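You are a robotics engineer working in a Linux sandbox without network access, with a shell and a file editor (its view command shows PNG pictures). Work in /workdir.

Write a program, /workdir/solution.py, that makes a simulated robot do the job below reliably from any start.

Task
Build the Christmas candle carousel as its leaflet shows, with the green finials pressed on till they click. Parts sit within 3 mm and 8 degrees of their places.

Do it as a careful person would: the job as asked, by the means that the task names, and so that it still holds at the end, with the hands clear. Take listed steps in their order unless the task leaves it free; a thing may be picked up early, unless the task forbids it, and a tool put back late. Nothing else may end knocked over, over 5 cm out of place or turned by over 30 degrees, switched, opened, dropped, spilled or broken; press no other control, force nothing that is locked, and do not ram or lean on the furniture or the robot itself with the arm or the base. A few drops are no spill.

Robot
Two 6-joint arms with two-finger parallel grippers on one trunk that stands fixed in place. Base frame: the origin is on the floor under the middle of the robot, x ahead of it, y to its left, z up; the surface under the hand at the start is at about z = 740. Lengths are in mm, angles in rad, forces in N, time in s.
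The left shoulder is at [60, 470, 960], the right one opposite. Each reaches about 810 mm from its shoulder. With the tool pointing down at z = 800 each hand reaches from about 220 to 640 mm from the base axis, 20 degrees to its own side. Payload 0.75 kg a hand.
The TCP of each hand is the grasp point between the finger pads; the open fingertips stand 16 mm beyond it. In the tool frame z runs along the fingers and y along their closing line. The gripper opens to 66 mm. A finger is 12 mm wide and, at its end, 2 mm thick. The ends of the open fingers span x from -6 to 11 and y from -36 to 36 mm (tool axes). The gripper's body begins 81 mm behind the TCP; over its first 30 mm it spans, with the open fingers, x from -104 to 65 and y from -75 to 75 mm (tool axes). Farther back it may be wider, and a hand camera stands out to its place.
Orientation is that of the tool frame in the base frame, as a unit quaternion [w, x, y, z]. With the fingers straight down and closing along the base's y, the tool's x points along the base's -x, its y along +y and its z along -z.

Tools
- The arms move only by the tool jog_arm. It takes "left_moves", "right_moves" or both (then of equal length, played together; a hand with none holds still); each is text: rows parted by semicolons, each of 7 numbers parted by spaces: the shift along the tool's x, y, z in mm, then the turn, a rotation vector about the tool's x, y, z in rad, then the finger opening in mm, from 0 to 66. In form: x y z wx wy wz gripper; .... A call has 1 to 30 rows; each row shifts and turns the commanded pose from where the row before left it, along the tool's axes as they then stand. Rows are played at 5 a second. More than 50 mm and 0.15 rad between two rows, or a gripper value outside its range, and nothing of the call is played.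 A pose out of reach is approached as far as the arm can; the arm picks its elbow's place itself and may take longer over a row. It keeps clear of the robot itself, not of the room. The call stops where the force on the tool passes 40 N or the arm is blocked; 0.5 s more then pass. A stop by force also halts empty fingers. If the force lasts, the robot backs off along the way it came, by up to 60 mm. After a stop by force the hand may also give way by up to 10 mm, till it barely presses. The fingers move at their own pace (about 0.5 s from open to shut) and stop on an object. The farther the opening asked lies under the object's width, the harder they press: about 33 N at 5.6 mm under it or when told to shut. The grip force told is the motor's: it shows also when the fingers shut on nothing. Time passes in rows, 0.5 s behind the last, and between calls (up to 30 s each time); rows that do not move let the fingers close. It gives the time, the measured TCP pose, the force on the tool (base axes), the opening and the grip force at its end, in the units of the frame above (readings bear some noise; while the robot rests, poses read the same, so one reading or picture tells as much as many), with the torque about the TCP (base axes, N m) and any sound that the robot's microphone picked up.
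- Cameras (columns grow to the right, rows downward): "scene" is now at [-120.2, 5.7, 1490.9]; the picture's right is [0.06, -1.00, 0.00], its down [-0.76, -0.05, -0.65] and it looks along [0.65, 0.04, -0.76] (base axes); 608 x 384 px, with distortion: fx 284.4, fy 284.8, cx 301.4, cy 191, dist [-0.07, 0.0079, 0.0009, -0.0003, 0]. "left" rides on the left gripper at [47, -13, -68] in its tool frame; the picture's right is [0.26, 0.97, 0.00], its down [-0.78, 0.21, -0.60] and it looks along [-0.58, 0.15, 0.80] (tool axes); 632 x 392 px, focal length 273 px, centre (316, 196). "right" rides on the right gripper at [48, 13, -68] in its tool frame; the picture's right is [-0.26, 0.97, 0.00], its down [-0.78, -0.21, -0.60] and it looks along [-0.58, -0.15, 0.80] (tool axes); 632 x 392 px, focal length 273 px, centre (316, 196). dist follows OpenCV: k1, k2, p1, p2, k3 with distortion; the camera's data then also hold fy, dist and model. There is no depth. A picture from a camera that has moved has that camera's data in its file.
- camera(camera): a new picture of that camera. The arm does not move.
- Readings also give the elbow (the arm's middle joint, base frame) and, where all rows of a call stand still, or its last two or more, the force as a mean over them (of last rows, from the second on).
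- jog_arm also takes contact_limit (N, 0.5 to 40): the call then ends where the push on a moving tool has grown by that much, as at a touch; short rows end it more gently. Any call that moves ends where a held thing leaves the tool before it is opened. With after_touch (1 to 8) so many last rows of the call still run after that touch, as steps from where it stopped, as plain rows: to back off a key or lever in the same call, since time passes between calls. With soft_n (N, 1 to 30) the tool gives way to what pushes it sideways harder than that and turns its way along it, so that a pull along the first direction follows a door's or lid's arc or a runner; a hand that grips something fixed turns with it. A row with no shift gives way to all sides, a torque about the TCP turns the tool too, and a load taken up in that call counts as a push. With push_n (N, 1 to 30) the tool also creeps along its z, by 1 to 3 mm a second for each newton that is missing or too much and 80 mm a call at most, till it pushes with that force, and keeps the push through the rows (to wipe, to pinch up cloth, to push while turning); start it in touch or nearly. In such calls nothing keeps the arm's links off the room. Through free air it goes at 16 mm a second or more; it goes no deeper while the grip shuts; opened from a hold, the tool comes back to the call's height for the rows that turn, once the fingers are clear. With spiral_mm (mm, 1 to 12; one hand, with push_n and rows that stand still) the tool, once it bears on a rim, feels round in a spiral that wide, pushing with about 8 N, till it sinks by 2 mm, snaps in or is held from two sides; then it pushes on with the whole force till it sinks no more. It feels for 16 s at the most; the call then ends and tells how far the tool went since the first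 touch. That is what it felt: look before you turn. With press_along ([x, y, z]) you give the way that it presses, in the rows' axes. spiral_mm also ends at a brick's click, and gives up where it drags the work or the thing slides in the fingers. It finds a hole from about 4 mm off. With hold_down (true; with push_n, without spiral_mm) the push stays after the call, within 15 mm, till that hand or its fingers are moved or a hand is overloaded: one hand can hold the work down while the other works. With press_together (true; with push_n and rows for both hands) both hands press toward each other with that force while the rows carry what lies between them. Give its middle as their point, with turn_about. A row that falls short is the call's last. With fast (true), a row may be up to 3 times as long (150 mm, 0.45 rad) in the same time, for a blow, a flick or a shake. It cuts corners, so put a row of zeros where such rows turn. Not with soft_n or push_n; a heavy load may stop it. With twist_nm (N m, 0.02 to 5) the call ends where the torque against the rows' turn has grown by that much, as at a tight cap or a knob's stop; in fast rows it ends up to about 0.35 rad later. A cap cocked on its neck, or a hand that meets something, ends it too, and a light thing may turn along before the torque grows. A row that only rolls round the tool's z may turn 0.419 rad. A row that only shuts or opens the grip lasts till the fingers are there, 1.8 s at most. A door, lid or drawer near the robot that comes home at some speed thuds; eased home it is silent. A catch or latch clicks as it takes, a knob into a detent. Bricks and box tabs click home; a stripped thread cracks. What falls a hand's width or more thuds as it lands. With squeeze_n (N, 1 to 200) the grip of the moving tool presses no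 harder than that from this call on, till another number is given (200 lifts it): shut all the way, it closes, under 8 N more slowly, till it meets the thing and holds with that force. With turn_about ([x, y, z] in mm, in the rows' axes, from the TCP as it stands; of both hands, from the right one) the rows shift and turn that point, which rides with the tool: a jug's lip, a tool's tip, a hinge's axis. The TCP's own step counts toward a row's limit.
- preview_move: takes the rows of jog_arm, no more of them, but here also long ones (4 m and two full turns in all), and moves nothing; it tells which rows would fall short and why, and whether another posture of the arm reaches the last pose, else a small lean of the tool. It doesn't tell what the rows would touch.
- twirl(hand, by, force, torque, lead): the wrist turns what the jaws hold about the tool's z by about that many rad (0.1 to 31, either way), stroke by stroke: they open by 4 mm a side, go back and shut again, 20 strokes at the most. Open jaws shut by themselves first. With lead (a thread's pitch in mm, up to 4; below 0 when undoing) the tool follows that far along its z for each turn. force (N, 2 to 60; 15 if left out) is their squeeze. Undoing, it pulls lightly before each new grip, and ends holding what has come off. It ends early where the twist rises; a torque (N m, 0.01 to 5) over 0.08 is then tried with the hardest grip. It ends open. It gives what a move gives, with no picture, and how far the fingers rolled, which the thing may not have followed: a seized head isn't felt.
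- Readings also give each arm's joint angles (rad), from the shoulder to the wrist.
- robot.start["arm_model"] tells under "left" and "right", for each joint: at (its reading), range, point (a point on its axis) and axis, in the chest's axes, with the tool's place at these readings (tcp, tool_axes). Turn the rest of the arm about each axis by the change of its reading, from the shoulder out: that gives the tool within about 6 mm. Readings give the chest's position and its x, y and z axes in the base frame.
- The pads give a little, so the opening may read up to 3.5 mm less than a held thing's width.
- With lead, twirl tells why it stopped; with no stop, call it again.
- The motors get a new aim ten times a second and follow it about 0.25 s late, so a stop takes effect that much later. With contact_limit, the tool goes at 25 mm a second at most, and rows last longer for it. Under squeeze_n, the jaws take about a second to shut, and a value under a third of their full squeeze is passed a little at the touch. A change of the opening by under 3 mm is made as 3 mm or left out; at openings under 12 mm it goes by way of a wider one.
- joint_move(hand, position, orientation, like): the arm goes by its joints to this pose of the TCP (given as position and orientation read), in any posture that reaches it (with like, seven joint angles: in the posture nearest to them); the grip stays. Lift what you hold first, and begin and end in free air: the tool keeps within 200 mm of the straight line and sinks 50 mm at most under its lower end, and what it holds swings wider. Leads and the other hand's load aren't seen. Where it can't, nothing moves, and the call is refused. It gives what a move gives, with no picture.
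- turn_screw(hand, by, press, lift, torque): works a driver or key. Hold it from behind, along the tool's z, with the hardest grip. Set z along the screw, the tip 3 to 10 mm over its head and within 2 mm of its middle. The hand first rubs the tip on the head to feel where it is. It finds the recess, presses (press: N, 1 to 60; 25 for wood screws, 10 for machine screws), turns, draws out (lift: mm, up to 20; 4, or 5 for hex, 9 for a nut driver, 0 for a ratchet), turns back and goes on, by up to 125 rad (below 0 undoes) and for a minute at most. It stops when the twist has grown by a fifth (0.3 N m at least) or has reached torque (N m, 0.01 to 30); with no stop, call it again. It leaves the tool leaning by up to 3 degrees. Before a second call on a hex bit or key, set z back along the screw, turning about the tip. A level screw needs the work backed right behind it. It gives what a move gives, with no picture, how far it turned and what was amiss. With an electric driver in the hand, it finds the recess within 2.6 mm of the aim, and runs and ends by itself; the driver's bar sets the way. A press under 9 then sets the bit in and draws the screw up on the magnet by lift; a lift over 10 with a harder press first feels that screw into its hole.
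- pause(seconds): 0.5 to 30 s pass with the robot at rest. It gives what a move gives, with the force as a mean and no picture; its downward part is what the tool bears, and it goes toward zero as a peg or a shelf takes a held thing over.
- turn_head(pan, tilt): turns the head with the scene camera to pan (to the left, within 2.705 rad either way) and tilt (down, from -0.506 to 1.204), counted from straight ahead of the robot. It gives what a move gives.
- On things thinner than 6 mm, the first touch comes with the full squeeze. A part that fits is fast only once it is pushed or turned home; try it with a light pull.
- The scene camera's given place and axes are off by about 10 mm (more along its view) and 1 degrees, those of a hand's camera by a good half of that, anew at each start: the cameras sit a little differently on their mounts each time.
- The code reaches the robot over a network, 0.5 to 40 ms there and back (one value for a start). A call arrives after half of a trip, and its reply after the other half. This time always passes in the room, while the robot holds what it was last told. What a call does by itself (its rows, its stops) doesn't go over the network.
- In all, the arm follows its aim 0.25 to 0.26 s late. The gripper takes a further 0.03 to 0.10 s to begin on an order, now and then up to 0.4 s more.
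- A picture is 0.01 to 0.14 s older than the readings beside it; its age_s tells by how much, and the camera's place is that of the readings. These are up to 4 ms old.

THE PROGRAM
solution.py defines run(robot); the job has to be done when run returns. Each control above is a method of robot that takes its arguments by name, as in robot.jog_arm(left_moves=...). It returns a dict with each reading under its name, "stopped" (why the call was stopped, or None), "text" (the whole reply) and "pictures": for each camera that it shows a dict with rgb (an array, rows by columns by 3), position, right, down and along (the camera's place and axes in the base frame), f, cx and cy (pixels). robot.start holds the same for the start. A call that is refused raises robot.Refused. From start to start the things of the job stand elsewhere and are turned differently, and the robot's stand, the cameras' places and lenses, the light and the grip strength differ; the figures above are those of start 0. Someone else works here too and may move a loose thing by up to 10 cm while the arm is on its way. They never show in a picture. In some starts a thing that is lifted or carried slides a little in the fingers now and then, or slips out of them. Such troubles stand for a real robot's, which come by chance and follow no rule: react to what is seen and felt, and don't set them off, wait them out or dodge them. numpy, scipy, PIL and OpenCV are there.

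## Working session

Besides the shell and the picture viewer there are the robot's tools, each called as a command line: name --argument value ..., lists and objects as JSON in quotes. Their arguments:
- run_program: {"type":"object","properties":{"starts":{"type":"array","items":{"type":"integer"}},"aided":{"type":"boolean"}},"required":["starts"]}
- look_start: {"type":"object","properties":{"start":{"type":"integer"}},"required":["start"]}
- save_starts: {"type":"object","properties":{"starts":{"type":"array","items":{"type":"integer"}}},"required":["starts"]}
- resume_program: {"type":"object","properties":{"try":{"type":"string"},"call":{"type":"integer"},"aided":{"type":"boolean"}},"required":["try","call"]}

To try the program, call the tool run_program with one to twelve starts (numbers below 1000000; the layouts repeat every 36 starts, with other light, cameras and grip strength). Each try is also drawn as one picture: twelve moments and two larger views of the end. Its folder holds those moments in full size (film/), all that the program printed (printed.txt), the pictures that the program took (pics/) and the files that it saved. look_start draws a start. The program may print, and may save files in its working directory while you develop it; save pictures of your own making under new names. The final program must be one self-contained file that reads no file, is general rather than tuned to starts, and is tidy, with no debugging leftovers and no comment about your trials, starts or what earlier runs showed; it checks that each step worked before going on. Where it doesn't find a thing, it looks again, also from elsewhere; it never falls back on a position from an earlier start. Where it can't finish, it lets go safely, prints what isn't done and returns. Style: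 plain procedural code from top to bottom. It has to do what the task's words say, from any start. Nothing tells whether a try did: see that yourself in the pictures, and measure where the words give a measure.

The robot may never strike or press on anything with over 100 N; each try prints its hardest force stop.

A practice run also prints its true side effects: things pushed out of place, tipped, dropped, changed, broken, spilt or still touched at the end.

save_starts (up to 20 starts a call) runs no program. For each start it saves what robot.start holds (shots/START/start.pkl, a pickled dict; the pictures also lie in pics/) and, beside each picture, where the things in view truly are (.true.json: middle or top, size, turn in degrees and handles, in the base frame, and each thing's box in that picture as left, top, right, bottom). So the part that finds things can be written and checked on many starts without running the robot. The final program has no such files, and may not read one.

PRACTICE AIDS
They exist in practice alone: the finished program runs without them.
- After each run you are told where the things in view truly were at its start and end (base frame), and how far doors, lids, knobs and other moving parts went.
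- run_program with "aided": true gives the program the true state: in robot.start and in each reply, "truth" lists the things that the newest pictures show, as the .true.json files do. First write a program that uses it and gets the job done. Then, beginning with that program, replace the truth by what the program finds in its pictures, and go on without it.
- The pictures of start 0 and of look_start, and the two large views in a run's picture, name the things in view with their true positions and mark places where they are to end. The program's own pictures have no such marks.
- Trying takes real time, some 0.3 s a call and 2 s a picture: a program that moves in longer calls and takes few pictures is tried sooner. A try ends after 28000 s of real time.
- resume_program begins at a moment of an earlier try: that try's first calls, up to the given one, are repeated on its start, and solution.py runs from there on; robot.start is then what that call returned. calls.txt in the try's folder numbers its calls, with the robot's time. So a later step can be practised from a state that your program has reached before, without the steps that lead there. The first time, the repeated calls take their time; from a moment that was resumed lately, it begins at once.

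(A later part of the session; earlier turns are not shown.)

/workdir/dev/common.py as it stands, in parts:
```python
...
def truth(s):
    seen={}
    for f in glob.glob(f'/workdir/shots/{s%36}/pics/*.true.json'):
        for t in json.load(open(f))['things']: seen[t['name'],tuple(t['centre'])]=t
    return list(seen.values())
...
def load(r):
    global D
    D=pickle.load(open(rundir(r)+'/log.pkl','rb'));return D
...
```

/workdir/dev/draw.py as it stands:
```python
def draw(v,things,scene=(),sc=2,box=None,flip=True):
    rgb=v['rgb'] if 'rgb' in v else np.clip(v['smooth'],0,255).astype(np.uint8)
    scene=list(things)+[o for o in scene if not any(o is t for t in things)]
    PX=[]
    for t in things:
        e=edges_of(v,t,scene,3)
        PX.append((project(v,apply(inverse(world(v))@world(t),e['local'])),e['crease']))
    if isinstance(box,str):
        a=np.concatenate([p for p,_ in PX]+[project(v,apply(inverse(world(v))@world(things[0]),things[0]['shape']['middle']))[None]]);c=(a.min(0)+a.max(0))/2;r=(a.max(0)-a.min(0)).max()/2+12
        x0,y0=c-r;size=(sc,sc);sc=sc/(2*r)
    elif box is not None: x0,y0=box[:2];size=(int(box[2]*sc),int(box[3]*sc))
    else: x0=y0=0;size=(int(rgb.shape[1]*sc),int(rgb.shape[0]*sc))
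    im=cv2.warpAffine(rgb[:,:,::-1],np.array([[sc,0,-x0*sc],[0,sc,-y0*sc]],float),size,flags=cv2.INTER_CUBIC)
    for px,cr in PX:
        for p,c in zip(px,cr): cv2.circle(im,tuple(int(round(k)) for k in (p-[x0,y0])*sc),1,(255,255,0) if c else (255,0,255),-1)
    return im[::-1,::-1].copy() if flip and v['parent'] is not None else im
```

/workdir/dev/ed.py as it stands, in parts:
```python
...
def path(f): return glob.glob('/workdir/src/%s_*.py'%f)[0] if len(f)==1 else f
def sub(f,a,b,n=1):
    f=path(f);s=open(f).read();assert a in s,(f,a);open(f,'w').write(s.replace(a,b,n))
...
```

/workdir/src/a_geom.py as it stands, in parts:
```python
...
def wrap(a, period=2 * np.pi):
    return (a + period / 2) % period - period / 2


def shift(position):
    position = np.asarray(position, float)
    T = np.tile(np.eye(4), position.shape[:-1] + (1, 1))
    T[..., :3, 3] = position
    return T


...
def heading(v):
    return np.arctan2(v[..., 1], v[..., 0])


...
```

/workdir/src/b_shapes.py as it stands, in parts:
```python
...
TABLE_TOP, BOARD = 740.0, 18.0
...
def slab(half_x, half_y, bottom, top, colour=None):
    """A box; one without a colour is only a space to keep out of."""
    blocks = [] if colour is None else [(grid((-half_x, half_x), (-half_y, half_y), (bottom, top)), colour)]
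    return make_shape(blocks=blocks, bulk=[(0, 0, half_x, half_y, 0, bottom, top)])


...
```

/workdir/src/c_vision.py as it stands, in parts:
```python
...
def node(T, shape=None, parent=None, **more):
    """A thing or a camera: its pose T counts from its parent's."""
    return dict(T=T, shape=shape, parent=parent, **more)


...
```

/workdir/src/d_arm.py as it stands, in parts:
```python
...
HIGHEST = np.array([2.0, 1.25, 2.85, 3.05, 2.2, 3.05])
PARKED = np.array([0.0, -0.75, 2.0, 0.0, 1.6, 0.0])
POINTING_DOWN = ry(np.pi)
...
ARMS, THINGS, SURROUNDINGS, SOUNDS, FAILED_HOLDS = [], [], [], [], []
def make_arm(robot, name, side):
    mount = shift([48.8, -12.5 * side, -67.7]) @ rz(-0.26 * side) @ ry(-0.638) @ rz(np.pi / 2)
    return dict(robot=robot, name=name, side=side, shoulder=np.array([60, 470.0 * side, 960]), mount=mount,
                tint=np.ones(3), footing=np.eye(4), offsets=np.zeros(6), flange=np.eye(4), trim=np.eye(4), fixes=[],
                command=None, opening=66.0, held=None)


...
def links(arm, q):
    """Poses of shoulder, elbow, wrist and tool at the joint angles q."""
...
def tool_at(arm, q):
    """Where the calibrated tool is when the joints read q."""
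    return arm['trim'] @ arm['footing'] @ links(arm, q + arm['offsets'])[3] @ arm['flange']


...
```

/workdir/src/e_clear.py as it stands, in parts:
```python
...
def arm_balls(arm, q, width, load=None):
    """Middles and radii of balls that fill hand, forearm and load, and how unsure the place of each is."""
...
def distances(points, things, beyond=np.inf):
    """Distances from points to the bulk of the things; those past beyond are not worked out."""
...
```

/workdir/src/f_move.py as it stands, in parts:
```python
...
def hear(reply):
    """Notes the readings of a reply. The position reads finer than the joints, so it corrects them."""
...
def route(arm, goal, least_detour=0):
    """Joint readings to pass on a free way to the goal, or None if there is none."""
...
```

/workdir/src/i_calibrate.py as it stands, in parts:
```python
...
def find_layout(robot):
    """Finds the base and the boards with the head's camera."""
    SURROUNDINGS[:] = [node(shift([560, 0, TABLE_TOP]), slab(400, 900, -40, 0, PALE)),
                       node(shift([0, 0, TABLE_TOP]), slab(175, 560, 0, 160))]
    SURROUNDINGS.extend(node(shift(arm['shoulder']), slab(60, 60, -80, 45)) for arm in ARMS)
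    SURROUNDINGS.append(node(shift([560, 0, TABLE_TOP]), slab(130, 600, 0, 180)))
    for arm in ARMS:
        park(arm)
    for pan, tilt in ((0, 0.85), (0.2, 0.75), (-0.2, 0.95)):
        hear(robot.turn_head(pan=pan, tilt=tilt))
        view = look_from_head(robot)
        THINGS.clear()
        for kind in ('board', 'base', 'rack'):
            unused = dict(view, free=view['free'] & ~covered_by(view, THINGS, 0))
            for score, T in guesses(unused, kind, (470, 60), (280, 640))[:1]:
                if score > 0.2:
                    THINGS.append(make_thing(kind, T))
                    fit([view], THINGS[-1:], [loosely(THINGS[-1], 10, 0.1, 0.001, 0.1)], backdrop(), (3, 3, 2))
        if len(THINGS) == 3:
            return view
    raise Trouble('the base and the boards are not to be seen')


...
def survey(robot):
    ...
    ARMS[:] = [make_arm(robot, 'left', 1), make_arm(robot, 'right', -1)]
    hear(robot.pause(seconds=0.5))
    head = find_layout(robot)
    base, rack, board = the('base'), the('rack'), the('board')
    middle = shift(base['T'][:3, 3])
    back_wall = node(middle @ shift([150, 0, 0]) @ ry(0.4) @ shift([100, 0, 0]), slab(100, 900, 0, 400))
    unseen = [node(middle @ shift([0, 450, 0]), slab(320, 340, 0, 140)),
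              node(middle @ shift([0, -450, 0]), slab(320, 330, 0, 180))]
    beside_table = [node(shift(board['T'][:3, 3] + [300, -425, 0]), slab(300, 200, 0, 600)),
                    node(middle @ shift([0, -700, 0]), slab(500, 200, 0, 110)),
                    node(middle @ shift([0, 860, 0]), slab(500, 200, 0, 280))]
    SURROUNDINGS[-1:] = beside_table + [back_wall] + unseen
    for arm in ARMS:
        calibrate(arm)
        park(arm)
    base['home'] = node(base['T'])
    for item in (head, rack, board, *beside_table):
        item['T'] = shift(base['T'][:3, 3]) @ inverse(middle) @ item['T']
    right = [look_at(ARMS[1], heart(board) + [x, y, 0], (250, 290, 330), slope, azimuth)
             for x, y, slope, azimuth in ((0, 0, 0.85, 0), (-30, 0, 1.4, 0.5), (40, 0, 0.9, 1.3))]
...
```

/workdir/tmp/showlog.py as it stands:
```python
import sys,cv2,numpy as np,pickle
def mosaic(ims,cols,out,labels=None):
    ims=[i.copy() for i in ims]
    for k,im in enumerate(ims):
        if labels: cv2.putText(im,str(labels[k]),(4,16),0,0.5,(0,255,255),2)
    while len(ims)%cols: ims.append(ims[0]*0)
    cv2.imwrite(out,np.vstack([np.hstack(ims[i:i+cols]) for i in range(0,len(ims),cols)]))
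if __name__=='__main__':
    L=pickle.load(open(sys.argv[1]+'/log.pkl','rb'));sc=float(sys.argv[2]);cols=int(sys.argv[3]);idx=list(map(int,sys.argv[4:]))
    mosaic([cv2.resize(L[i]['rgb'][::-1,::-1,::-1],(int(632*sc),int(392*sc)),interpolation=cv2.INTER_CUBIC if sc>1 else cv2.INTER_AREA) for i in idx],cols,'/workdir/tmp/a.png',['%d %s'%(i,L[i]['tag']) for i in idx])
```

```bash
cd /workdir && cat src/a_geom.py src/b_shapes.py | head -220; cat dev/t_stop.py; cat dev/common.py; cat dev/hooks.py; ls shots | head -50; ls runs | tail -30
```

```text
"""Builds the candle carousel in the leaflet's order: platform, singers, pillars, cross, finials, candles, rotor.

All things are found by laying their known shapes on the edges in the pictures. The arms are calibrated against the
carousel's base. One hand sets a part while the other hand's camera watches, so that part and seat are seen from two
sides. Lengths are in mm, angles in rad, poses are 4 by 4 matrices.
"""
import re
from contextlib import suppress

import cv2
import numpy as np
from scipy.optimize import least_squares
from scipy.spatial import ConvexHull
from scipy.spatial.transform import Rotation


class Trouble(Exception):
    """A step did not work."""


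# ---------------------------------------------------------------- poses

def length(v):
    return np.linalg.norm(v, axis=-1)


def unit(v):
    return np.asarray(v, float) / np.maximum(length(v), 1e-12)[..., None]


def wrap(a, period=2 * np.pi):
    return (a + period / 2) % period - period / 2


def shift(position):
    position = np.asarray(position, float)
    T = np.tile(np.eye(4), position.shape[:-1] + (1, 1))
    T[..., :3, 3] = position
    return T


def rise(height):
    return shift(np.multiply.outer(height, [0, 0, 1]))


def hinge(axis, a):
    i, j = (axis + 1) % 3, (axis + 2) % 3
    T = np.tile(np.eye(4), np.shape(a) + (1, 1))
    T[..., i, i] = T[..., j, j] = np.cos(a)
    T[..., j, i], T[..., i, j] = np.sin(a), -np.sin(a)
    return T


def rx(a):
    return hinge(0, a)


def ry(a):
    return hinge(1, a)


def rz(a):
    return hinge(2, a)


def twist(x):
    """The pose that a shift and a rotation vector make."""
    T = shift(x[:3])
    T[:3, :3] = cv2.Rodrigues(np.array(x[3:], float))[0]
    return T


def inverse(T):
    return np.linalg.inv(T)


def between(A, B):
    """Shift and rotation vector, in the axes of A, that lead from pose A to pose B."""
    D = inverse(A) @ B
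    return np.concatenate([D[..., :3, 3], Rotation.from_matrix(D[..., :3, :3]).as_rotvec()], -1)


def apply(T, points):
    points = np.asarray(points, float)
    return points @ np.swapaxes(T[..., :3, :3], -1, -2) + (T[..., None, :3, 3] if points.ndim > 1 else T[..., :3, 3])


def heading(v):
    return np.arctan2(v[..., 1], v[..., 0])


def lean(T):
    return np.arccos(np.clip(T[..., 2, 2], -1, 1))


def grid(*values):
    """All combinations of the values, one in a row."""
    return np.stack(np.meshgrid(*values, indexing='ij'), -1).reshape(-1, len(values)).astype(float)


def around(count, period=2 * np.pi):
    return np.arange(count) * period / count


def ring(radius, count, first=0.0):
    return radius * np.c_[np.cos(first + around(count)), np.sin(first + around(count))]
# ---------------------------------------------------------------- shapes of the things

UNKNOWN, WOOD, YELLOW, RED, GREEN, PALE, BLACK, CREAM = range(8)
TABLE_TOP, BOARD = 740.0, 18.0


def make_shape(lathes=(), blocks=(), bulk=()):
    """A shape of upright turned pieces and eight-cornered blocks. A piece is (x, y, profile); its profile runs
    upward on the outside in rows (radius, height), with a colour where a new one begins. The bulk is what the hands
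    keep clear of: upright rounded boxes (x, y, half length, half width, radius, bottom, top)."""
    cones, rims, lines, solids = [], [], [], []
    corners = [(x + s * (a + r), y + s * (b + r), z) for x, y, a, b, r, *ends in bulk for s, z in zip((-1, 1), ends)]
    for x, y, profile in lathes:
        paint, last = UNKNOWN, None
        for low, high in zip(profile, profile[1:]):
            (r0, z0), (r1, z1) = low[:2], high[:2]
            paint = low[2] if len(low) > 2 else paint
            facing = unit([z1 - z0, r0 - r1])
            cones.append((x, y, r0, z0, r1, z1 if abs(z1 - z0) > 0.02 else z0 + 0.02, paint))
            if last is not None:
                rims.append((x, y, r0, z0, *last, *facing, len(low) > 2 or last @ facing < 0.6))
            last = facing
            corners += [(x - r1, y - r1, z1), (x + r1, y + r1, z1)]
    for points, paint in blocks:
        lines += [np.r_[points[i], points[i + step]] for i in range(8) for step in (1, 2, 4) if not i & step]
        corners += list(points)
        solids.append((ConvexHull(points).equations, paint))
    low, high = np.min(corners, 0), np.max(corners, 0)
    return dict(cones=np.reshape(cones, (-1, 7)), rims=np.reshape(rims, (-1, 9)), lines=np.reshape(lines, (-1, 6)),
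                blocks=solids, bulk=np.reshape(bulk, (-1, 7)), middle=(low + high) / 2, reach=length(high - low) / 2)


def posts(places, radius, bottom, top):
    return [(x, y, 0, 0, radius, bottom, top) for x, y in places]


def slab(half_x, half_y, bottom, top, colour=None):
    """A box; one without a colour is only a space to keep out of."""
    blocks = [] if colour is None else [(grid((-half_x, half_x), (-half_y, half_y), (bottom, top)), colour)]
    return make_shape(blocks=blocks, bulk=[(0, 0, half_x, half_y, 0, bottom, top)])


def turned(profile, stages, lathes=(), blocks=(), bulk=()):
    """A shape round one turned piece, whose bulk is given in stages (radius, bottom, top)."""
    return make_shape([(0, 0, profile), *lathes], blocks, [(0, 0, 0, 0, *stage) for stage in stages] + list(bulk))


def collars(places, outer, inner, top, colour):
    return [(x, y, [(0, 18.3, colour), (outer, 18.3), (outer, top), (inner, top), (inner, 18.3)]) for x, y in places]


SOCKETS, CUPS, PEGS = ring(73.5, 4, np.pi / 4), ring(89, 4), ring(31, 3)
BLADE = np.array([(r, s * half, z) for r, half in ((12, 3.2), (74, 15)) for s in (-1, 1) for z in (-0.6, 0.6)])

SHAPES = dict(
    base=turned([(0, 0, GREEN), (103.6, 0), (104.6, 2), (104.6, 9.5), (101.7, 10.5, WOOD), (101.7, 17.3), (100.7, 18.3),
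                 (0, 18.3)], [(104.6, 0, 10.5), (101.7, 10.5, 18.3), (13.8, 18, 31)],
                collars([(0, 0)], 13.75, 4.2, 31.1, YELLOW) + collars(SOCKETS, 11.4, 5.25, 31.1, WOOD)
                + collars(CUPS, 10.2, 8.25, 31.5, YELLOW),
                bulk=posts(SOCKETS, 11.4, 18, 31) + posts(CUPS, 10.2, 18, 31.5)),
    rack=slab(107, 107, 0, BOARD, WOOD),
    board=slab(149.5, 139, 0, BOARD, WOOD),
    leaflet=make_shape(blocks=[(grid((0, 1), (-215, 215), (0, 304)), PALE)], bulk=[(25, 0, 25, 215, 10, 0, 314)]),
    platform=turned([(0, -18, YELLOW), (2, -18), (3.5, -16.5), (3.5, -5.9, PALE), (46, -5.9), (46, 0), (6.85, 0, WOOD),
                     (6.85, 77), (5.85, 78), (2.75, 78, YELLOW), (2.75, 150), (1.75, 151), (0, 151)],
                    [(46, -6, 0), (7, 0, 78), (3, 78, 151)],
                    [(x, y, [(0, 0, WOOD), (2.75, 0), (2.75, 8.4), (1.75, 9.4), (0, 9.4)]) for x, y in PEGS],
                    bulk=posts(PEGS, 3, 0, 9.4)),
    singer=turned([(0, 0, RED), (9.5, 0), (8.6, 26), (6.5, 28.8, PALE), (7.6, 29.2), (7.6, 32), (4.6, 32.6, WOOD),
                   (6.3, 35.2), (6.3, 37.7), (5, 41.3, BLACK), (7.4, 41.3), (7.4, 42.8), (5.3, 42.8), (5.8, 50),
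                   (0, 50)], [(9.5, 0, 28), (7.6, 28, 50)]),
    pillar=turned([(0, 0, WOOD), (3, 0), (4.5, 1.5), (4.5, 11), (9.1, 11), (9.1, 18.3), (6.3, 23.5), (7.95, 32),
                   (7.7, 39), (6, 56), (5.9, 67.4), (8.3, 73.8), (8.5, 99.3), (7, 103.5), (9, 108), (9, 111.5),
                   (3.9, 111.5), (3.9, 127.5), (2.4, 129), (0, 129)], [(4.5, 0, 11), (9, 11, 111.5), (4, 111.5, 129)]),
    cross=turned([(0, 0, RED), (12.5, 0), (12.5, 21.7), (4, 21.7), (4, 0)], [(12.5, 0, 22)],
                 [(x, y, [(0, 0, RED), (11, 0), (11, 7.5), (4.5, 7.5), (4.5, 0)]) for x, y in ring(73.5, 4)],
                 [(apply(rz(a), grid((8, 66), (-7, 7), (0, 7))), RED) for a in around(4)],
                 posts(ring(73.5, 4), 11, 0, 7.5) + [(0, 0, 70, 7, 0, 0, 7), (0, 0, 7, 70, 0, 0, 7)]),
    finial=turned([(0, 9, BLACK), (4.8, 9), (4.8, 0, GREEN), (8.5, 0), (8.1, 11), (5.6, 14), (7, 17.5), (4.9, 22),
                   (0, 24)], [(8.5, 0, 12), (7, 12, 24)]),
    candle=turned([(0, 0, CREAM), (5.5, 0), (7, 1.6), (7, 65.3), (3.1, 72.8), (0, 73)], [(7, 0, 68), (4, 68, 75)]),
    rotor=turned([(0, 0, RED), (12.9, 0), (12.9, 14.9), (9, 17.2), (8.8, 31), (5.4, 34.7), (0, 37)],
                 [(75, 0, 14.5), (9, 14.5, 37)],
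                 blocks=[(apply(rise(7.2) @ rz(a) @ rx(0.455), BLADE), WOOD) for a in around(8)]))

PAD_X, FINGERTIP, EMPTY = 2.5, 16.0, 3.0


def finger_shape(width, longer=0.0):
    """The two wedges at the ends of the fingers at this opening, in the tool's axes, or these drawn out longer."""
    sections = (((4.8, 0, FINGERTIP), (20, 5.1, -30)), ((4.8, 1.65, FINGERTIP), (15.3, 24, -30)))
    wedge = np.array([((PAD_X if z > 0 else 0.5) + s * half, width / 2 + y, z)
                      for s in (-1, 1) for face in sections for half, y, z in face])
    wedge[1::2] += longer * (wedge[1::2] - wedge[::2])
    return make_shape(blocks=[(wedge * [1, side, 1], BLACK) for side in (-1, 1)])
from common import *
for r in sys.argv[1:]:
  D=load(r)
  for i,(n,k,rep) in enumerate(D['moves']):
    if rep and rep.get('stopped') and n=='joint_move' and 'force' in rep['stopped']:
        h=k['hand'];prev=[m for m in D['moves'][:i] if m[2] and h+'_position' in m[2]][-1][2]
        print(r,i+1,rep['stopped'][:75]);print('  from',prev[h+'_position'],prev[h+'_joint angles'],'elbow',prev[h+'_elbow']);print('  to  ',np.round(k['position']),np.round(k['like'],2));print('  at  ',rep[h+'_position'],rep[h+'_joint angles'],'elbow',rep[h+'_elbow'],'F',rep[h+'_contact_force'])
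import sys,pickle,glob,os,time,json
sys.path.insert(0,'/workdir/tmp');sys.path.insert(0,'/workdir')
def dbg(*a): pass
def angle(a,b): return np.arccos(np.clip((unit(a)*unit(b)).sum(-1),-1,1))
dbg_view=dbg_draw=dbg_save=dbg
for f in sorted(glob.glob('/workdir/src/*.py')): exec(compile(open(f).read(),f,'exec'))
np.set_printoptions(precision=2,suppress=True,linewidth=200)
from showlog import mosaic
exec(open('/workdir/dev/draw.py').read())
def truth(s):
    seen={}
    for f in glob.glob(f'/workdir/shots/{s%36}/pics/*.true.json'):
        for t in json.load(open(f))['things']: seen[t['name'],tuple(t['centre'])]=t
    return list(seen.values())
def rundir(r):
    if '_' not in str(r): return sorted(glob.glob(f'/workdir/runs/*_start{r}'))[-1]
    a,b=r.split('_');return glob.glob(f'/workdir/runs/{int(a):03d}_*start{b}')[0]
def load(r):
    global D
    D=pickle.load(open(rundir(r)+'/log.pkl','rb'));return D
def restore(k=-1):
    if isinstance(k,str): k=[i for i,s in enumerate(D['states']) if s[0].startswith(k)][-1]
    a,t,s=pickle.loads(D['states'][k][2]);ARMS[:]=a;THINGS[:]=t;SURROUNDINGS[:]=s
    for t in THINGS: t['shape']=SHAPES[t['kind']];t.setdefault('rescues',0);t.setdefault('presses',0)
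    for t in every('base'): t.setdefault('home',node(t['T']))
def getview(i,T=None):
    d=D['views'][i];rgb=cv2.imdecode(d['jpg'],1)
    if d['arm'] is None: v=make_view(rgb,d['f'],d['centre'],d['T'] if T is None else T)
    else:
        if isinstance(T,str): T=tool_at(ARMS[d['arm']=='right'],d['q'])@d['mount']
        tool=node((d['T'] if T is None else T)@inverse(d['mount']),finger_shape(d['width']))
        v=make_view(rgb,d['f'],d['centre'],d['mount'],tool);v['free']&=~covered_by(v,[dict(tool,shape=finger_shape(d['width'],.9))],3)
    v['rgb']=rgb;v['id']=i;return v
import pickle,traceback,time,os
np.set_printoptions(precision=2,suppress=True,linewidth=220)
DBG=dict(log=[],views=[],draws=[],calls=0,t=0,states=[],moves=[])
def angle(a,b): return np.arccos(np.clip((unit(a)*unit(b)).sum(-1),-1,1))
def dbg_force(arm): return np.array([m[2] for m in DBG['moves'] if 'left_contact_force' in m[2]][-1][arm['name']+'_contact_force'])
def dbg(*a):
    if not a or a[0] is None or a[0] is False or a[0] is np.False_: return
    if len(a)==1 and isinstance(a[0],tuple): a=a[0]
    DBG['log'].append('[c%d v%d] '%(DBG['calls'],len(DBG['views'])-1)+' '.join('%.2f'%x if isinstance(x,(float,np.floating)) else str(x) for x in a))
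def dbg_view(view,rgb,arm):
    view['id']=len(DBG['views'])
    DBG['views'].append(dict(jpg=cv2.imencode('.jpg',np.clip(rgb+.5,0,255).astype(np.uint8),[cv2.IMWRITE_JPEG_QUALITY,94,cv2.IMWRITE_JPEG_SAMPLING_FACTOR,cv2.IMWRITE_JPEG_SAMPLING_FACTOR_444])[1],f=view['f'],centre=view['centre'],T=world(view),arm=arm and arm['name'],q=arm and arm['q'],width=arm and arm['width'],mount=arm and arm['mount'],command=arm and arm['command'],call=DBG['calls']))
def dbg_draw(tag,views,things):
    DBG['draws'].append(dict(tag=tag,views=[(v['id'],world(v)) for v in views],things=[(t.get('kind'),world(t)) for t in things],scene=[(t['kind'],world(t)) for t in THINGS if not any(t is o for o in things)]))
def dbg_state():
    return pickle.dumps(([{k:v for k,v in a.items() if k!='robot'} for a in ARMS],THINGS,SURROUNDINGS))
def dbg_save(tag):
    DBG['states'].append((tag,DBG['calls'],dbg_state()));dbg('SAVE',tag)
class DbgRobot:
    def __init__(s,r): s.r=r;s.start=r.start;s.Refused=r.Refused
    def __getattr__(s,n):
        def f(**k):
            DBG['calls']+=1
            DBG['moves'].append(('refused',k,{}))
            r=getattr(s.r,n)(**k);DBG['moves'].pop()
            if 'time' in r: DBG['t']=r['time']
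            DBG['moves'].append((n,k,{a:b for a,b in r.items() if a!='pictures'}))
            return r
        return f
def dbg_wrap(run):
    def f(robot):
        t0=time.time()
        try: run(DbgRobot(robot))
        except Exception: dbg(traceback.format_exc());print(traceback.format_exc().splitlines()[-1])
        dbg('END calls',DBG['calls'],'robot s',DBG['t'],'real',time.time()-t0,'cpu',time.process_time());print(DBG['log'][-1])
        dbg_save('end')
        open('log.txt','w').write('\n'.join(DBG['log'])+'\n');pickle.dump(DBG,open('log.pkl','wb'))
    return f
0
1
10
11
12
13
14
15
16
17
18
19
2
20
21
22
23
24
25
26
27
28
29
3
30
31
32
33
34
35
4
5
6
7
8
9
031_start217
031_start256
031_start292
031_start307
032_start207
033_start206
033_start217
033_start218
033_start219
033_start221
033_start242
033_start243
033_start248
033_start253
033_start328
033_start343
033_start364
034_start222
034_start223
034_start224
034_start225
034_start226
034_start227
034_start228
034_start230
034_start232
034_start233
034_start234
034_start242
035_start228
```

```bash
cd /workdir/dev && export OMP_NUM_THREADS=1 && cat > t_lay.py <<'E'
from common import *
for s in range(36):
    t=truth(s)
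    st=pickle.load(open(f'/workdir/shots/{s}/start.pkl','rb'))
    b=[x for x in t if 'base' in x['name']]
    print(s,[(x['name'][:12],np.round(x['centre'][:2])) for x in t if 'base' in x['name'] or 'board' in x['name']],st['right_position'],st['right_joint angles'],st['left_position'])
E
python3 t_lay.py; python3 - <<'E'
import cv2,numpy as np
ims=[cv2.imread(f'/workdir/shots/{s}/pics/000_scene.png') if False else cv2.imread(sorted(__import__('glob').glob(f'/workdir/shots/{s}/pics/*scene.png'))[0]) for s in (12,9,1,6)]
cv2.imwrite('/workdir/tmp/a.png',np.vstack([np.hstack(ims[:2]),np.hstack(ims[2:])]))
E
```

```text
0 [] [353.7, 8.0, 953.6] [1.019, 0.871, 0.0, 0.548, 0.0, 1.74, 1.018] [281.0, 420.2, 1060.5]
1 [] [353.3, 16.4, 953.4] [1.028, 0.956, 0.0, 0.38, 0.0, 1.82, 1.028] [364.7, 396.1, 1044.3]
2 [] [353.3, 9.8, 953.6] [1.021, 0.885, 0.0, 0.522, 0.002, 1.752, 1.019] [405.1, 391.0, 993.9]
3 [] [351.0, -43.2, 996.9] [0.972, 0.609, 0.0, 0.88, 0.002, 1.667, 0.969] [350.4, 228.1, 1064.9]
4 [] [337.3, -107.2, 1003.1] [0.918, 0.356, 0.0, 1.272, 0.0, 1.527, 0.918] [330.1, 256.7, 1032.8]
5 [] [349.8, -53.5, 992.8] [0.962, 0.562, 0.0, 0.974, 0.002, 1.62, 0.96] [435.6, 360.3, 1042.6]
6 [] [288.3, 20.2, 954.0] [1.134, 0.731, 0.0, 0.806, 0.0, 1.621, 1.134] [335.5, 359.5, 1046.8]
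7 [] [337.3, -107.8, 1005.2] [0.918, 0.353, 0.0, 1.272, 0.002, 1.531, 0.916] [431.6, 246.8, 1000.4]
8 [] [345.8, -74.1, 1028.2] [0.944, 0.487, 0.0, 0.983, 0.003, 1.688, 0.942] [338.8, 325.8, 1084.6]
9 [] [353.4, 19.3, 953.6] [1.031, 1.025, 0.0, 0.248, 0.0, 1.887, 1.028] [313.1, 415.0, 1046.4]
10 [] [284.7, -54.6, 1080.3] [1.075, 0.457, 0.0, 0.853, 0.002, 1.848, 1.073] [385.4, 285.5, 1046.4]
11 [] [353.0, -23.5, 954.1] [0.99, 0.695, 0.0, 0.873, 0.0, 1.592, 0.99] [430.7, 378.4, 1039.3]
12 [] [288.5, 15.9, 953.5] [1.131, 0.709, 0.0, 0.846, 0.002, 1.602, 1.129] [360.5, 480.0, 1000.1]
13 [] [283.6, -59.7, 1076.8] [1.072, 0.428, 0.0, 0.913, 0.0, 1.817, 1.07] [370.3, 194.8, 999.4]
14 [] [352.0, -40.3, 1014.2] [0.974, 0.641, 0.0, 0.766, 0.0, 1.752, 0.974] [398.7, 344.1, 1045.5]
15 [] [277.7, -85.7, 1069.1] [1.056, 0.307, 0.0, 1.127, 0.0, 1.723, 1.056] [345.9, 234.8, 1041.9]
16 [] [353.7, -0.6, 954.0] [1.012, 0.812, 0.0, 0.658, 0.0, 1.688, 1.009] [341.2, 321.7, 1012.6]
17 [] [287.2, -37.7, 1042.0] [1.086, 0.497, 0.0, 0.916, 0.002, 1.744, 1.084] [354.7, 381.0, 1087.2]
18 [] [352.7, -30.1, 995.3] [0.984, 0.677, 0.0, 0.764, 0.0, 1.717, 0.983] [361.4, 355.8, 1072.5]
19 [] [345.3, -79.6, 1031.2] [0.939, 0.464, 0.0, 1.009, 0.002, 1.682, 0.939] [408.6, 276.1, 1013.8]
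20 [] [285.5, 53.9, 957.7] [1.164, 0.963, 0.0, 0.354, 0.0, 1.827, 1.162] [369.5, 444.0, 978.0]
21 [] [352.0, -34.6, 954.5] [0.981, 0.642, 0.0, 0.962, 0.0, 1.552, 0.979] [383.8, 374.0, 1081.9]
22 [] [353.6, 1.0, 954.1] [1.014, 0.82, 0.0, 0.641, 0.0, 1.696, 1.012] [399.7, 377.0, 1056.0]
23 [] [286.7, -40.4, 1044.8] [1.084, 0.483, 0.0, 0.932, 0.003, 1.74, 1.084] [347.6, 232.7, 1059.4]
24 [] [353.1, -8.1, 954.3] [1.005, 0.768, 0.0, 0.737, 0.0, 1.653, 1.004] [383.9, 446.1, 1035.4]
25 [] [353.6, -4.6, 954.2] [1.009, 0.789, 0.0, 0.7, 0.0, 1.669, 1.007] [329.0, 313.4, 1026.5]
26 [] [351.1, -47.0, 1014.7] [0.969, 0.607, 0.0, 0.824, 0.0, 1.728, 0.967] [393.4, 385.9, 1030.6]
27 [] [353.4, 14.1, 953.0] [1.026, 0.93, 0.0, 0.436, 0.002, 1.794, 1.025] [338.4, 398.7, 1086.0]
28 [] [353.2, -8.8, 953.6] [1.004, 0.764, 0.0, 0.745, 0.0, 1.648, 1.004] [389.2, 390.0, 1040.6]
29 [] [342.3, -90.4, 1017.3] [0.932, 0.419, 0.0, 1.129, 0.0, 1.609, 0.93] [351.2, 227.9, 1067.2]
30 [] [286.4, -45.4, 1065.4] [1.08, 0.48, 0.0, 0.866, 0.0, 1.81, 1.079] [338.5, 246.2, 1074.6]
31 [] [352.4, -26.0, 953.8] [0.988, 0.679, 0.0, 0.901, 0.0, 1.578, 0.988] [386.7, 276.7, 1075.8]
32 [] [352.7, -24.7, 953.8] [0.99, 0.688, 0.0, 0.885, 0.0, 1.585, 0.988] [347.3, 289.4, 993.9]
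33 [] [349.5, -57.1, 1021.3] [0.96, 0.562, 0.0, 0.88, 0.0, 1.716, 0.96] [407.4, 295.9, 1013.4]
34 [] [352.9, -15.7, 953.6] [0.998, 0.731, 0.0, 0.808, 0.0, 1.621, 0.998] [329.8, 258.0, 1079.4]
35 [] [353.6, 17.8, 953.3] [1.028, 0.979, 0.0, 0.337, 0.002, 1.841, 1.028] [343.4, 464.7, 1013.5]
```

View /workdir/tmp/a.png

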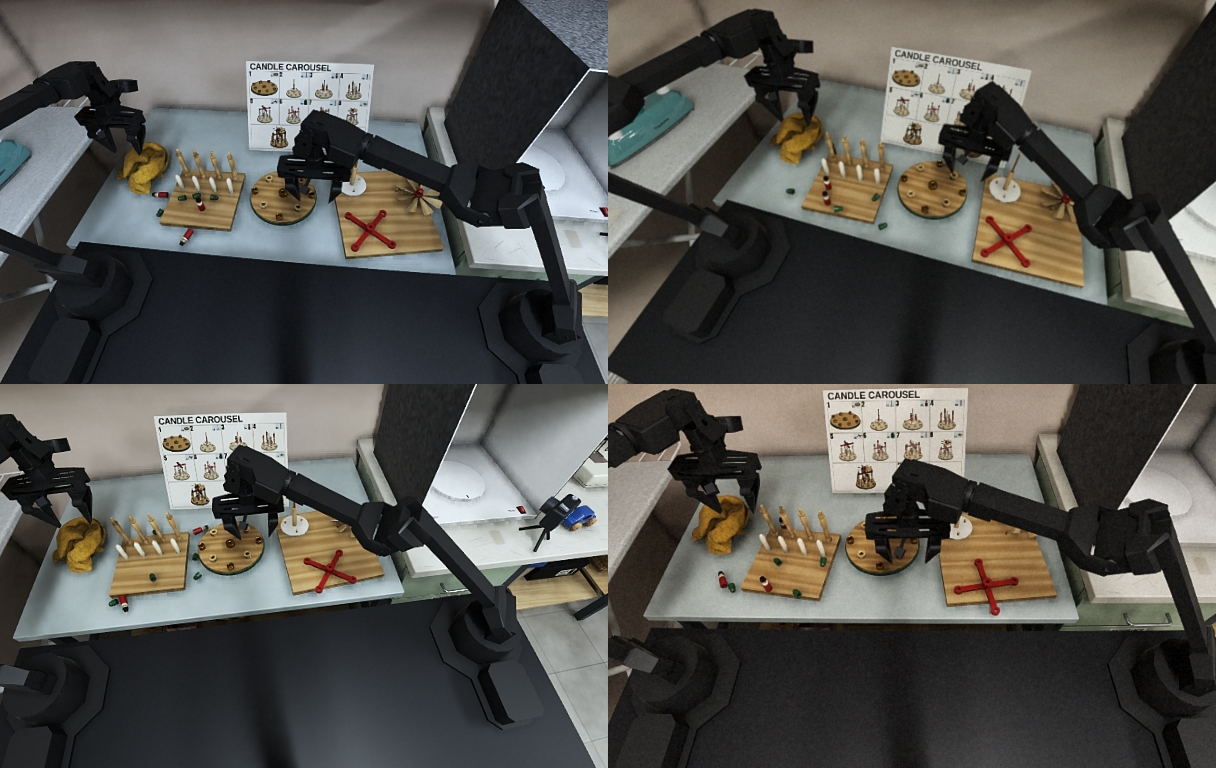

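```bash
cd /workdir/dev && export OMP_NUM_THREADS=1 && cat > t_lay.py <<'E'
from common import *
done={}
for d in sorted(glob.glob('/workdir/runs/*_start*'))[::-1]:
    n=int(d.split('start')[-1])
    if n%36 in done or not os.path.exists(d+'/log.pkl'): continue
    D=pickle.load(open(d+'/log.pkl','rb'))
    st=[s for s in D['states'] if s[0]=='found']
    if not st: continue
    a,t,s=pickle.loads(st[0][2])
    g={x['kind']:x['T'] for x in t if x['kind'] in('base','board','rack')}
    done[n%36]=g
for k in sorted(done):
    g=done[k]
    print(k,*[(n,np.round(T[:2,3]),round(float(wrap(heading(T[:3,0]),np.pi/2)),2)) for n,T in g.items()])
pickle.dump(done,open('/workdir/tmp/layouts.pkl','wb'))
E
python3 t_lay.py
```

```text
0 ('board', array([ 448., -198.]), -0.08) ('base', array([480., 114.]), 0.01) ('rack', array([471., 354.]), 0.07)
1 ('board', array([ 451., -186.]), 0.11) ('base', array([482., 112.]), 0.01) ('rack', array([450., 357.]), 0.01)
2 ('board', array([ 474., -234.]), 0.04) ('base', array([531.,  59.]), 0.0) ('rack', array([527., 295.]), -0.01)
3 ('board', array([ 461., -297.]), 0.02) ('base', array([487.,   9.]), -0.0) ('rack', array([463., 246.]), -0.04)
4 ('board', array([ 481., -337.]), 0.04) ('base', array([536., -37.]), 0.0) ('rack', array([505., 208.]), 0.0)
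5 ('board', array([ 418., -279.]), 0.13) ('base', array([439.,  13.]), 0.01) ('rack', array([407., 258.]), 0.01)
6 ('board', array([ 455., -185.]), 0.1) ('base', array([488., 113.]), 0.01) ('rack', array([423., 356.]), -0.12)
7 ('board', array([ 464., -333.]), 0.11) ('base', array([491., -37.]), 0.01) ('rack', array([483., 211.]), -0.13)
8 ('board', array([ 502., -274.]), 0.04) ('base', array([532.,  11.]), 0.0) ('rack', array([501., 256.]), 0.0)
9 ('board', array([ 391., -180.]), 0.03) ('base', array([432., 111.]), 0.0) ('rack', array([367., 351.]), 0.07)
10 ('board', array([ 488., -291.]), -0.05) ('base', array([536.,   8.]), 0.0) ('rack', array([505., 253.]), 0.0)
11 ('board', array([ 461., -305.]), 0.1) ('base', array([486.,   8.]), -0.0) ('rack', array([475., 253.]), -0.04)
13 ('board', array([ 503., -344.]), 0.12) ('base', array([533., -48.]), -0.01) ('rack', array([532., 190.]), -0.0)
14 ('board', array([ 406., -307.]), 0.17) ('base', array([429.,  11.]), 0.0) ('rack', array([398., 256.]), 0.0)
15 ('board', array([ 520., -352.]), 0.19) ('base', array([539., -46.]), -0.01) ('rack', array([486., 187.]), -0.04)
16 ('board', array([ 480., -243.]), 0.05) ('base', array([531.,  60.]), -0.0) ('rack', array([501., 305.]), -0.0)
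17 ('board', array([ 397., -290.]), 0.09) ('base', array([438.,   7.]), -0.0) ('rack', array([409., 253.]), -0.0)
18 ('board', array([ 490., -206.]), 0.09) ('base', array([533., 107.]), -0.01) ('rack', array([497., 352.]), -0.11)
19 ('board', array([ 465., -325.]), 0.07) ('base', array([484., -40.]), -0.0) ('rack', array([480., 195.]), -0.06)
21 ('board', array([ 502., -219.]), 0.14) ('base', array([530.,  64.]), 0.0) ('rack', array([499., 309.]), 0.0)
22 ('board', array([ 416., -222.]), 0.1) ('base', array([432.,  60.]), 0.0) ('rack', array([417., 302.]), 0.01)
23 ('board', array([ 444., -362.]), 0.07) ('base', array([484., -46.]), -0.01) ('rack', array([462., 200.]), -0.0)
24 ('board', array([ 471., -233.]), -0.08) ('base', array([489.,  66.]), 0.01) ('rack', array([458., 311.]), -0.02)
25 ('board', array([ 561., -228.]), 0.16) ('base', array([581.,  60.]), -0.0) ('rack', array([552., 305.]), -0.0)
26 ('board', array([ 398., -284.]), -0.0) ('base', array([432.,  15.]), 0.01) ('rack', array([400., 260.]), 0.01)
27 ('board', array([ 393., -287.]), 0.01) ('base', array([433.,  12.]), 0.0) ('rack', array([402., 257.]), 0.0)
28 ('board', array([ 407., -290.]), 0.09) ('base', array([437.,   6.]), -0.01) ('rack', array([408., 252.]), -0.0)
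29 ('board', array([ 505., -300.]), 0.02) ('base', array([533.,   5.]), -0.01) ('rack', array([506., 251.]), -0.01)
30 ('board', array([ 436., -338.]), 0.01) ('base', array([484., -37.]), 0.01) ('rack', array([452., 208.]), 0.01)
31 ('board', array([ 444., -308.]), 0.02) ('base', array([481.,   9.]), -0.0) ('rack', array([451., 254.]), -0.0)
32 ('board', array([ 455., -277.]), 0.05) ('base', array([489.,  11.]), 0.0) ('rack', array([464., 245.]), 0.01)
33 ('board', array([ 501., -210.]), -0.01) ('base', array([532.,  66.]), 0.01) ('rack', array([501., 311.]), 0.01)
34 ('board', array([ 487., -282.]), -0.04) ('base', array([538.,   9.]), -0.0) ('rack', array([509., 254.]), -0.0)
35 ('board', array([ 444., -235.]), 0.02) ('base', array([484.,  56.]), -0.01) ('rack', array([430., 303.]), -0.07)
```

```bash
cd /workdir/dev && export OMP_NUM_THREADS=1 && cat > t_box.py <<'E'
from common import *
lay=pickle.load(open('/workdir/tmp/layouts.pkl','rb'))
lay[12]=dict(base=shift([432,111,740]),board=shift([400,-185,740]))
ims=[]
for s in map(int,sys.argv[1:]):
    st=pickle.load(open(f'/workdir/shots/{s}/start.pkl','rb'));p=st['pictures']['scene']
    b=lay[s]['base'][:3,3];bd=lay[s]['board'][:3,3]
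    X,Y=np.meshgrid(b[0]+250-np.arange(300)*1.7,b[1]-350-np.arange(300)*1.5,indexing='ij')
    P=np.stack([X,Y,X*0+828],-1).reshape(-1,3)-p['position']
    R=np.array([p['right'],p['down'],p['along']])
    uv=cv2.projectPoints(P@R.T,np.zeros(3),np.zeros(3),np.array([[p['f'],0,p['cx']],[0,p.get('fy',p['f']),p['cy']],[0,0,1.]]),np.array(p['dist'],float))[0].reshape(300,300,2).astype(np.float32)
    im=cv2.remap(np.ascontiguousarray(p['rgb'][...,::-1]),uv[...,0],uv[...,1],cv2.INTER_CUBIC)
    px=lambda x,y:(int((b[1]-350-y)/1.5),int((b[0]+250-x)/1.7))
    cv2.rectangle(im,px(bd[0],bd[1]-225),px(bd[0]+600,bd[1]-625),(0,0,255),1)
    cv2.circle(im,px(b[0]-47,b[1]-538),3,(0,255,0),1)
    cv2.putText(im,str(s),(5,20),0,.6,(255,0,255),2)
    ims.append(im)
cv2.imwrite('/workdir/tmp/a.png',np.vstack([np.hstack(ims[i:i+5]) for i in range(0,len(ims),5)]))
E
python3 t_box.py 12 9 1 6 0 5 14 17 22 26 27 28 35 24 18 3 11 30 31 32
```

```text
(no output)
```

View /workdir/tmp/a.png

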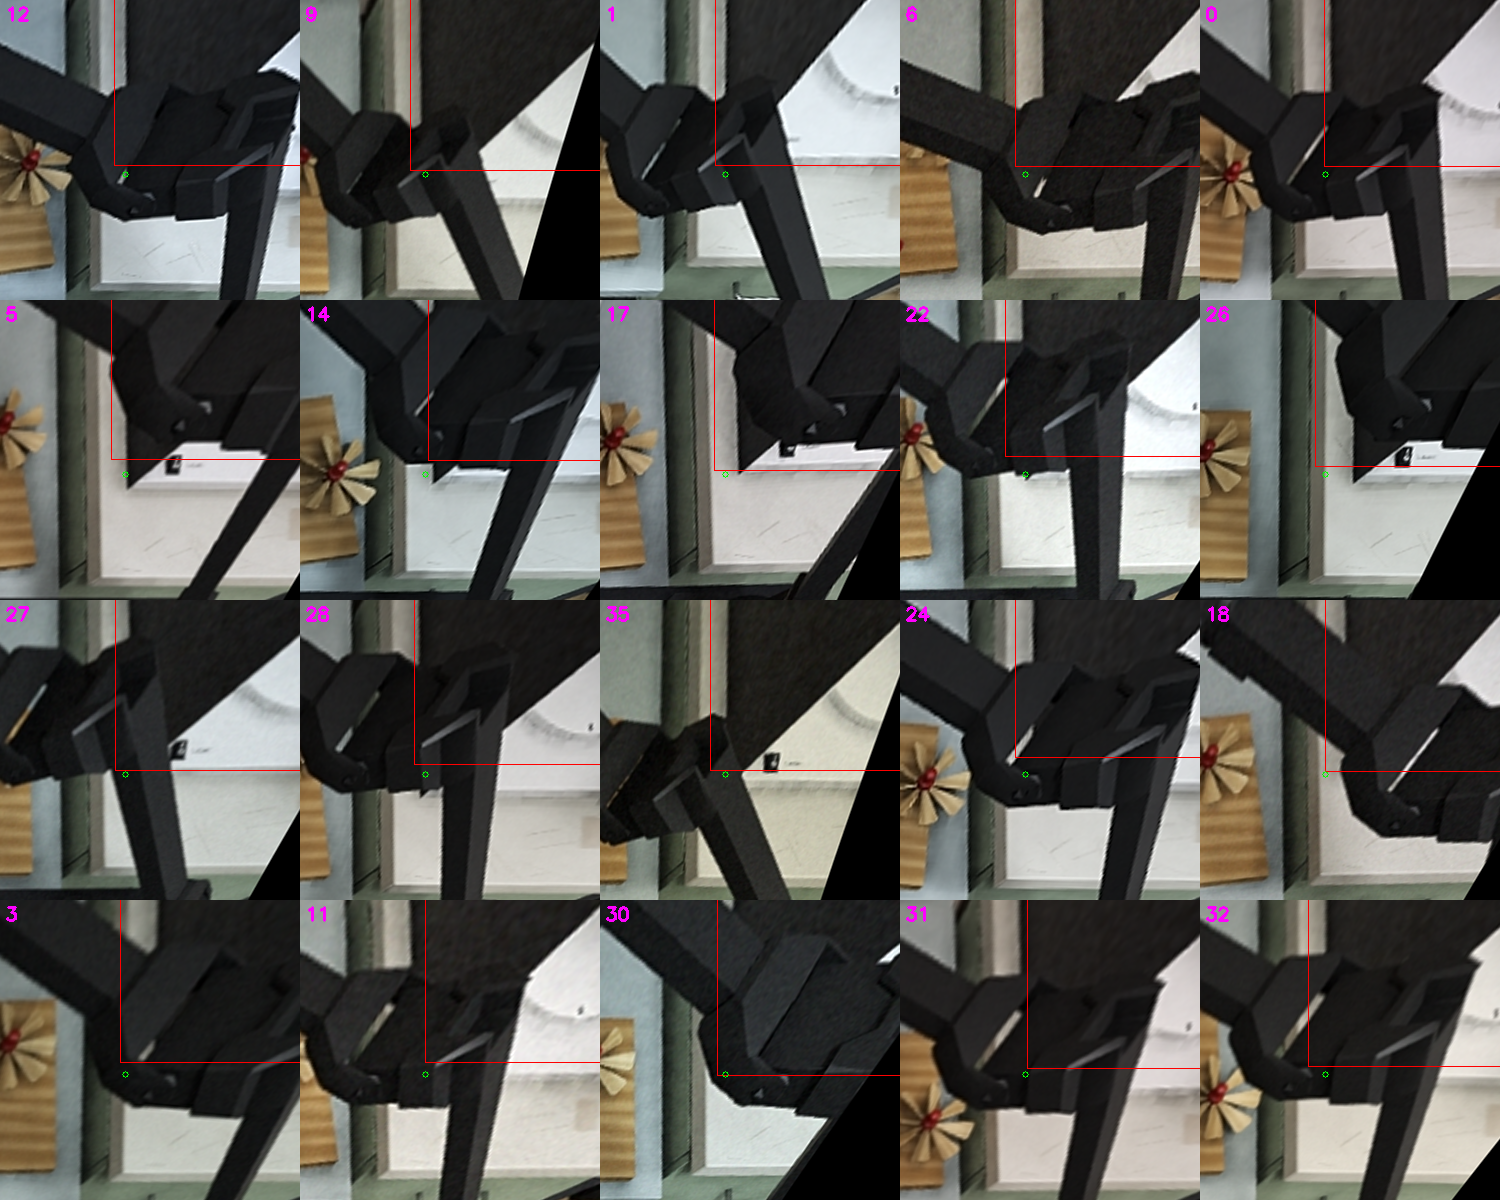

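```bash
cd /workdir/dev && export OMP_NUM_THREADS=1 && cat ed.py && python3 - <<'E'
from ed import *
sub('d',"PARKED = np.array([0.0, -0.75, 2.0, 0.0, 1.6, 0.0])","PARKED = np.array([0.0, -0.85, 2.0, 0.0, 1.85, 0.0])")
sub('i',"""    SURROUNDINGS.append(node(shift([560, 0, TABLE_TOP]), slab(130, 600, 0, 180)))
""","""    unseen = [node(shift([560, 0, TABLE_TOP]), slab(130, 600, 0, 180)),
              node(shift([650, -600, TABLE_TOP]), slab(300, 200, 0, 600))]
    SURROUNDINGS.extend(unseen)
""")
sub('i',"node(shift(board['T'][:3, 3] + [300, -425, 0]), slab(300, 200, 0, 600))","node(middle @ shift([230, -725, 0]), slab(300, 200, 0, 600))")
sub('i',"SURROUNDINGS[-1:] = beside_table","SURROUNDINGS[-2:] = beside_table")
E
cat > t_park.py <<'E'
from common import *
ARMS[:]=[make_arm(None,'left',1),make_arm(None,'right',-1)]
m,r,d=arm_balls(ARMS[1],PARKED,66);print('max x',(m[:,0]+r).max(),'tcp',tool_at(ARMS[1],PARKED)[:3,3],'elbow',links(ARMS[1],PARKED)[1][:3,3])
class Done(Exception): pass
def travel(arm,goal):
    st=route(arm,goal);print(arm['name'],len(st),st[0] if len(st)>1 else '',end=' ')
    p=np.concatenate([np.linspace(a,b,30) for a,b in zip([arm['q']]+st,st)])
    m,r,d=arm_balls(arm,p,66);print('gap %.0f'%(distances(m,SURROUNDINGS[-1:])-r).min(),end='; ')
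    arm['q']=goal
class R:
    def turn_head(s,**k): raise Done
for s in range(36):
    hear(pickle.load(open(f'/workdir/shots/{s}/start.pkl','rb')))
    try: find_layout(R())
    except Done: print(s)
E
python3 t_park.py; grep -n PARKED ../src/*.py
```

```text
import re,glob
def path(f): return glob.glob('/workdir/src/%s_*.py'%f)[0] if len(f)==1 else f
def sub(f,a,b,n=1):
    f=path(f);s=open(f).read();assert a in s,(f,a);open(f,'w').write(s.replace(a,b,n))
def redef(f,name,new=''):
    f=path(f);s=open(f).read();i=re.search(r'^def %s\('%name,s,re.M).start();j=re.search(r'\n\n\n(?=\S)|\Z',s[i:]).end()+i
    open(f,'w').write((s[:i]+(new.strip('\n')+'\n\n\n' if new else '')+s[j:]).rstrip('\n')+'\n')
def add(f,new):
    f=path(f);s=open(f).read();open(f,'w').write(s.rstrip('\n')+'\n\n\n'+new.strip('\n')+'\n')
max x 269.7452422697696 tcp [ 175.94 -470.   1127.53] elbow [-126.08 -470.   1202.73]
../src/d_arm.py:6:PARKED = np.array([0.0, -0.85, 2.0, 0.0, 1.85, 0.0])
../src/f_move.py:126:    folded = np.r_[q[0], PARKED[1:3], q[3:]]
../src/f_move.py:232:    if np.abs(arm['q'] - PARKED).max() > 0.1:
../src/f_move.py:233:        if other_arm(arm)['held'] is None and route(arm, PARKED) is None:
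../src/f_move.py:234:            travel(other_arm(arm), PARKED)
../src/f_move.py:235:        travel(arm, PARKED)Traceback (most recent call last):
  File "/workdir/src/f_move.py", line 25, in joint_move
    reply = hear(arm['robot'].joint_move(
                 ^^^^^^^^^^^^^^^^^^^^^^^
AttributeError: 'NoneType' object has no attribute 'joint_move'

During handling of the above exception, another exception occurred:

Traceback (most recent call last):
  File "/workdir/dev/t_park.py", line 14, in <module>
    try: find_layout(R())
         ~~~~~~~~~~~^^^^^
  File "/workdir/src/i_calibrate.py", line 12, in find_layout
    park(arm)
    ~~~~^^^^^
  File "/workdir/src/f_move.py", line 235, in park
    travel(arm, PARKED)
    ~~~~~~^^^^^^^^^^^^^
  File "/workdir/src/f_move.py", line 209, in travel
    if stops and all(swing(arm, q) for q in stops):
                 ~~~^^^^^^^^^^^^^^^^^^^^^^^^^^^^^^
  File "/workdir/src/f_move.py", line 209, in <genexpr>
    if stops and all(swing(arm, q) for q in stops):
                     ~~~~~^^^^^^^^
  File "/workdir/src/f_move.py", line 192, in swing
    if joint_move(arm, q + sag + np.sign(q - arm['q']) * friction):
       ~~~~~~~~~~^^^^^^^^^^^^^^^^^^^^^^^^^^^^^^^^^^^^^^^^^^^^^^^^^
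  File "/workdir/src/f_move.py", line 29, in joint_move
    except arm['robot'].Refused as refusal:
           ^^^^^^^^^^^^^^^^^^^^
AttributeError: 'NoneType' object has no attribute 'Refused'
```

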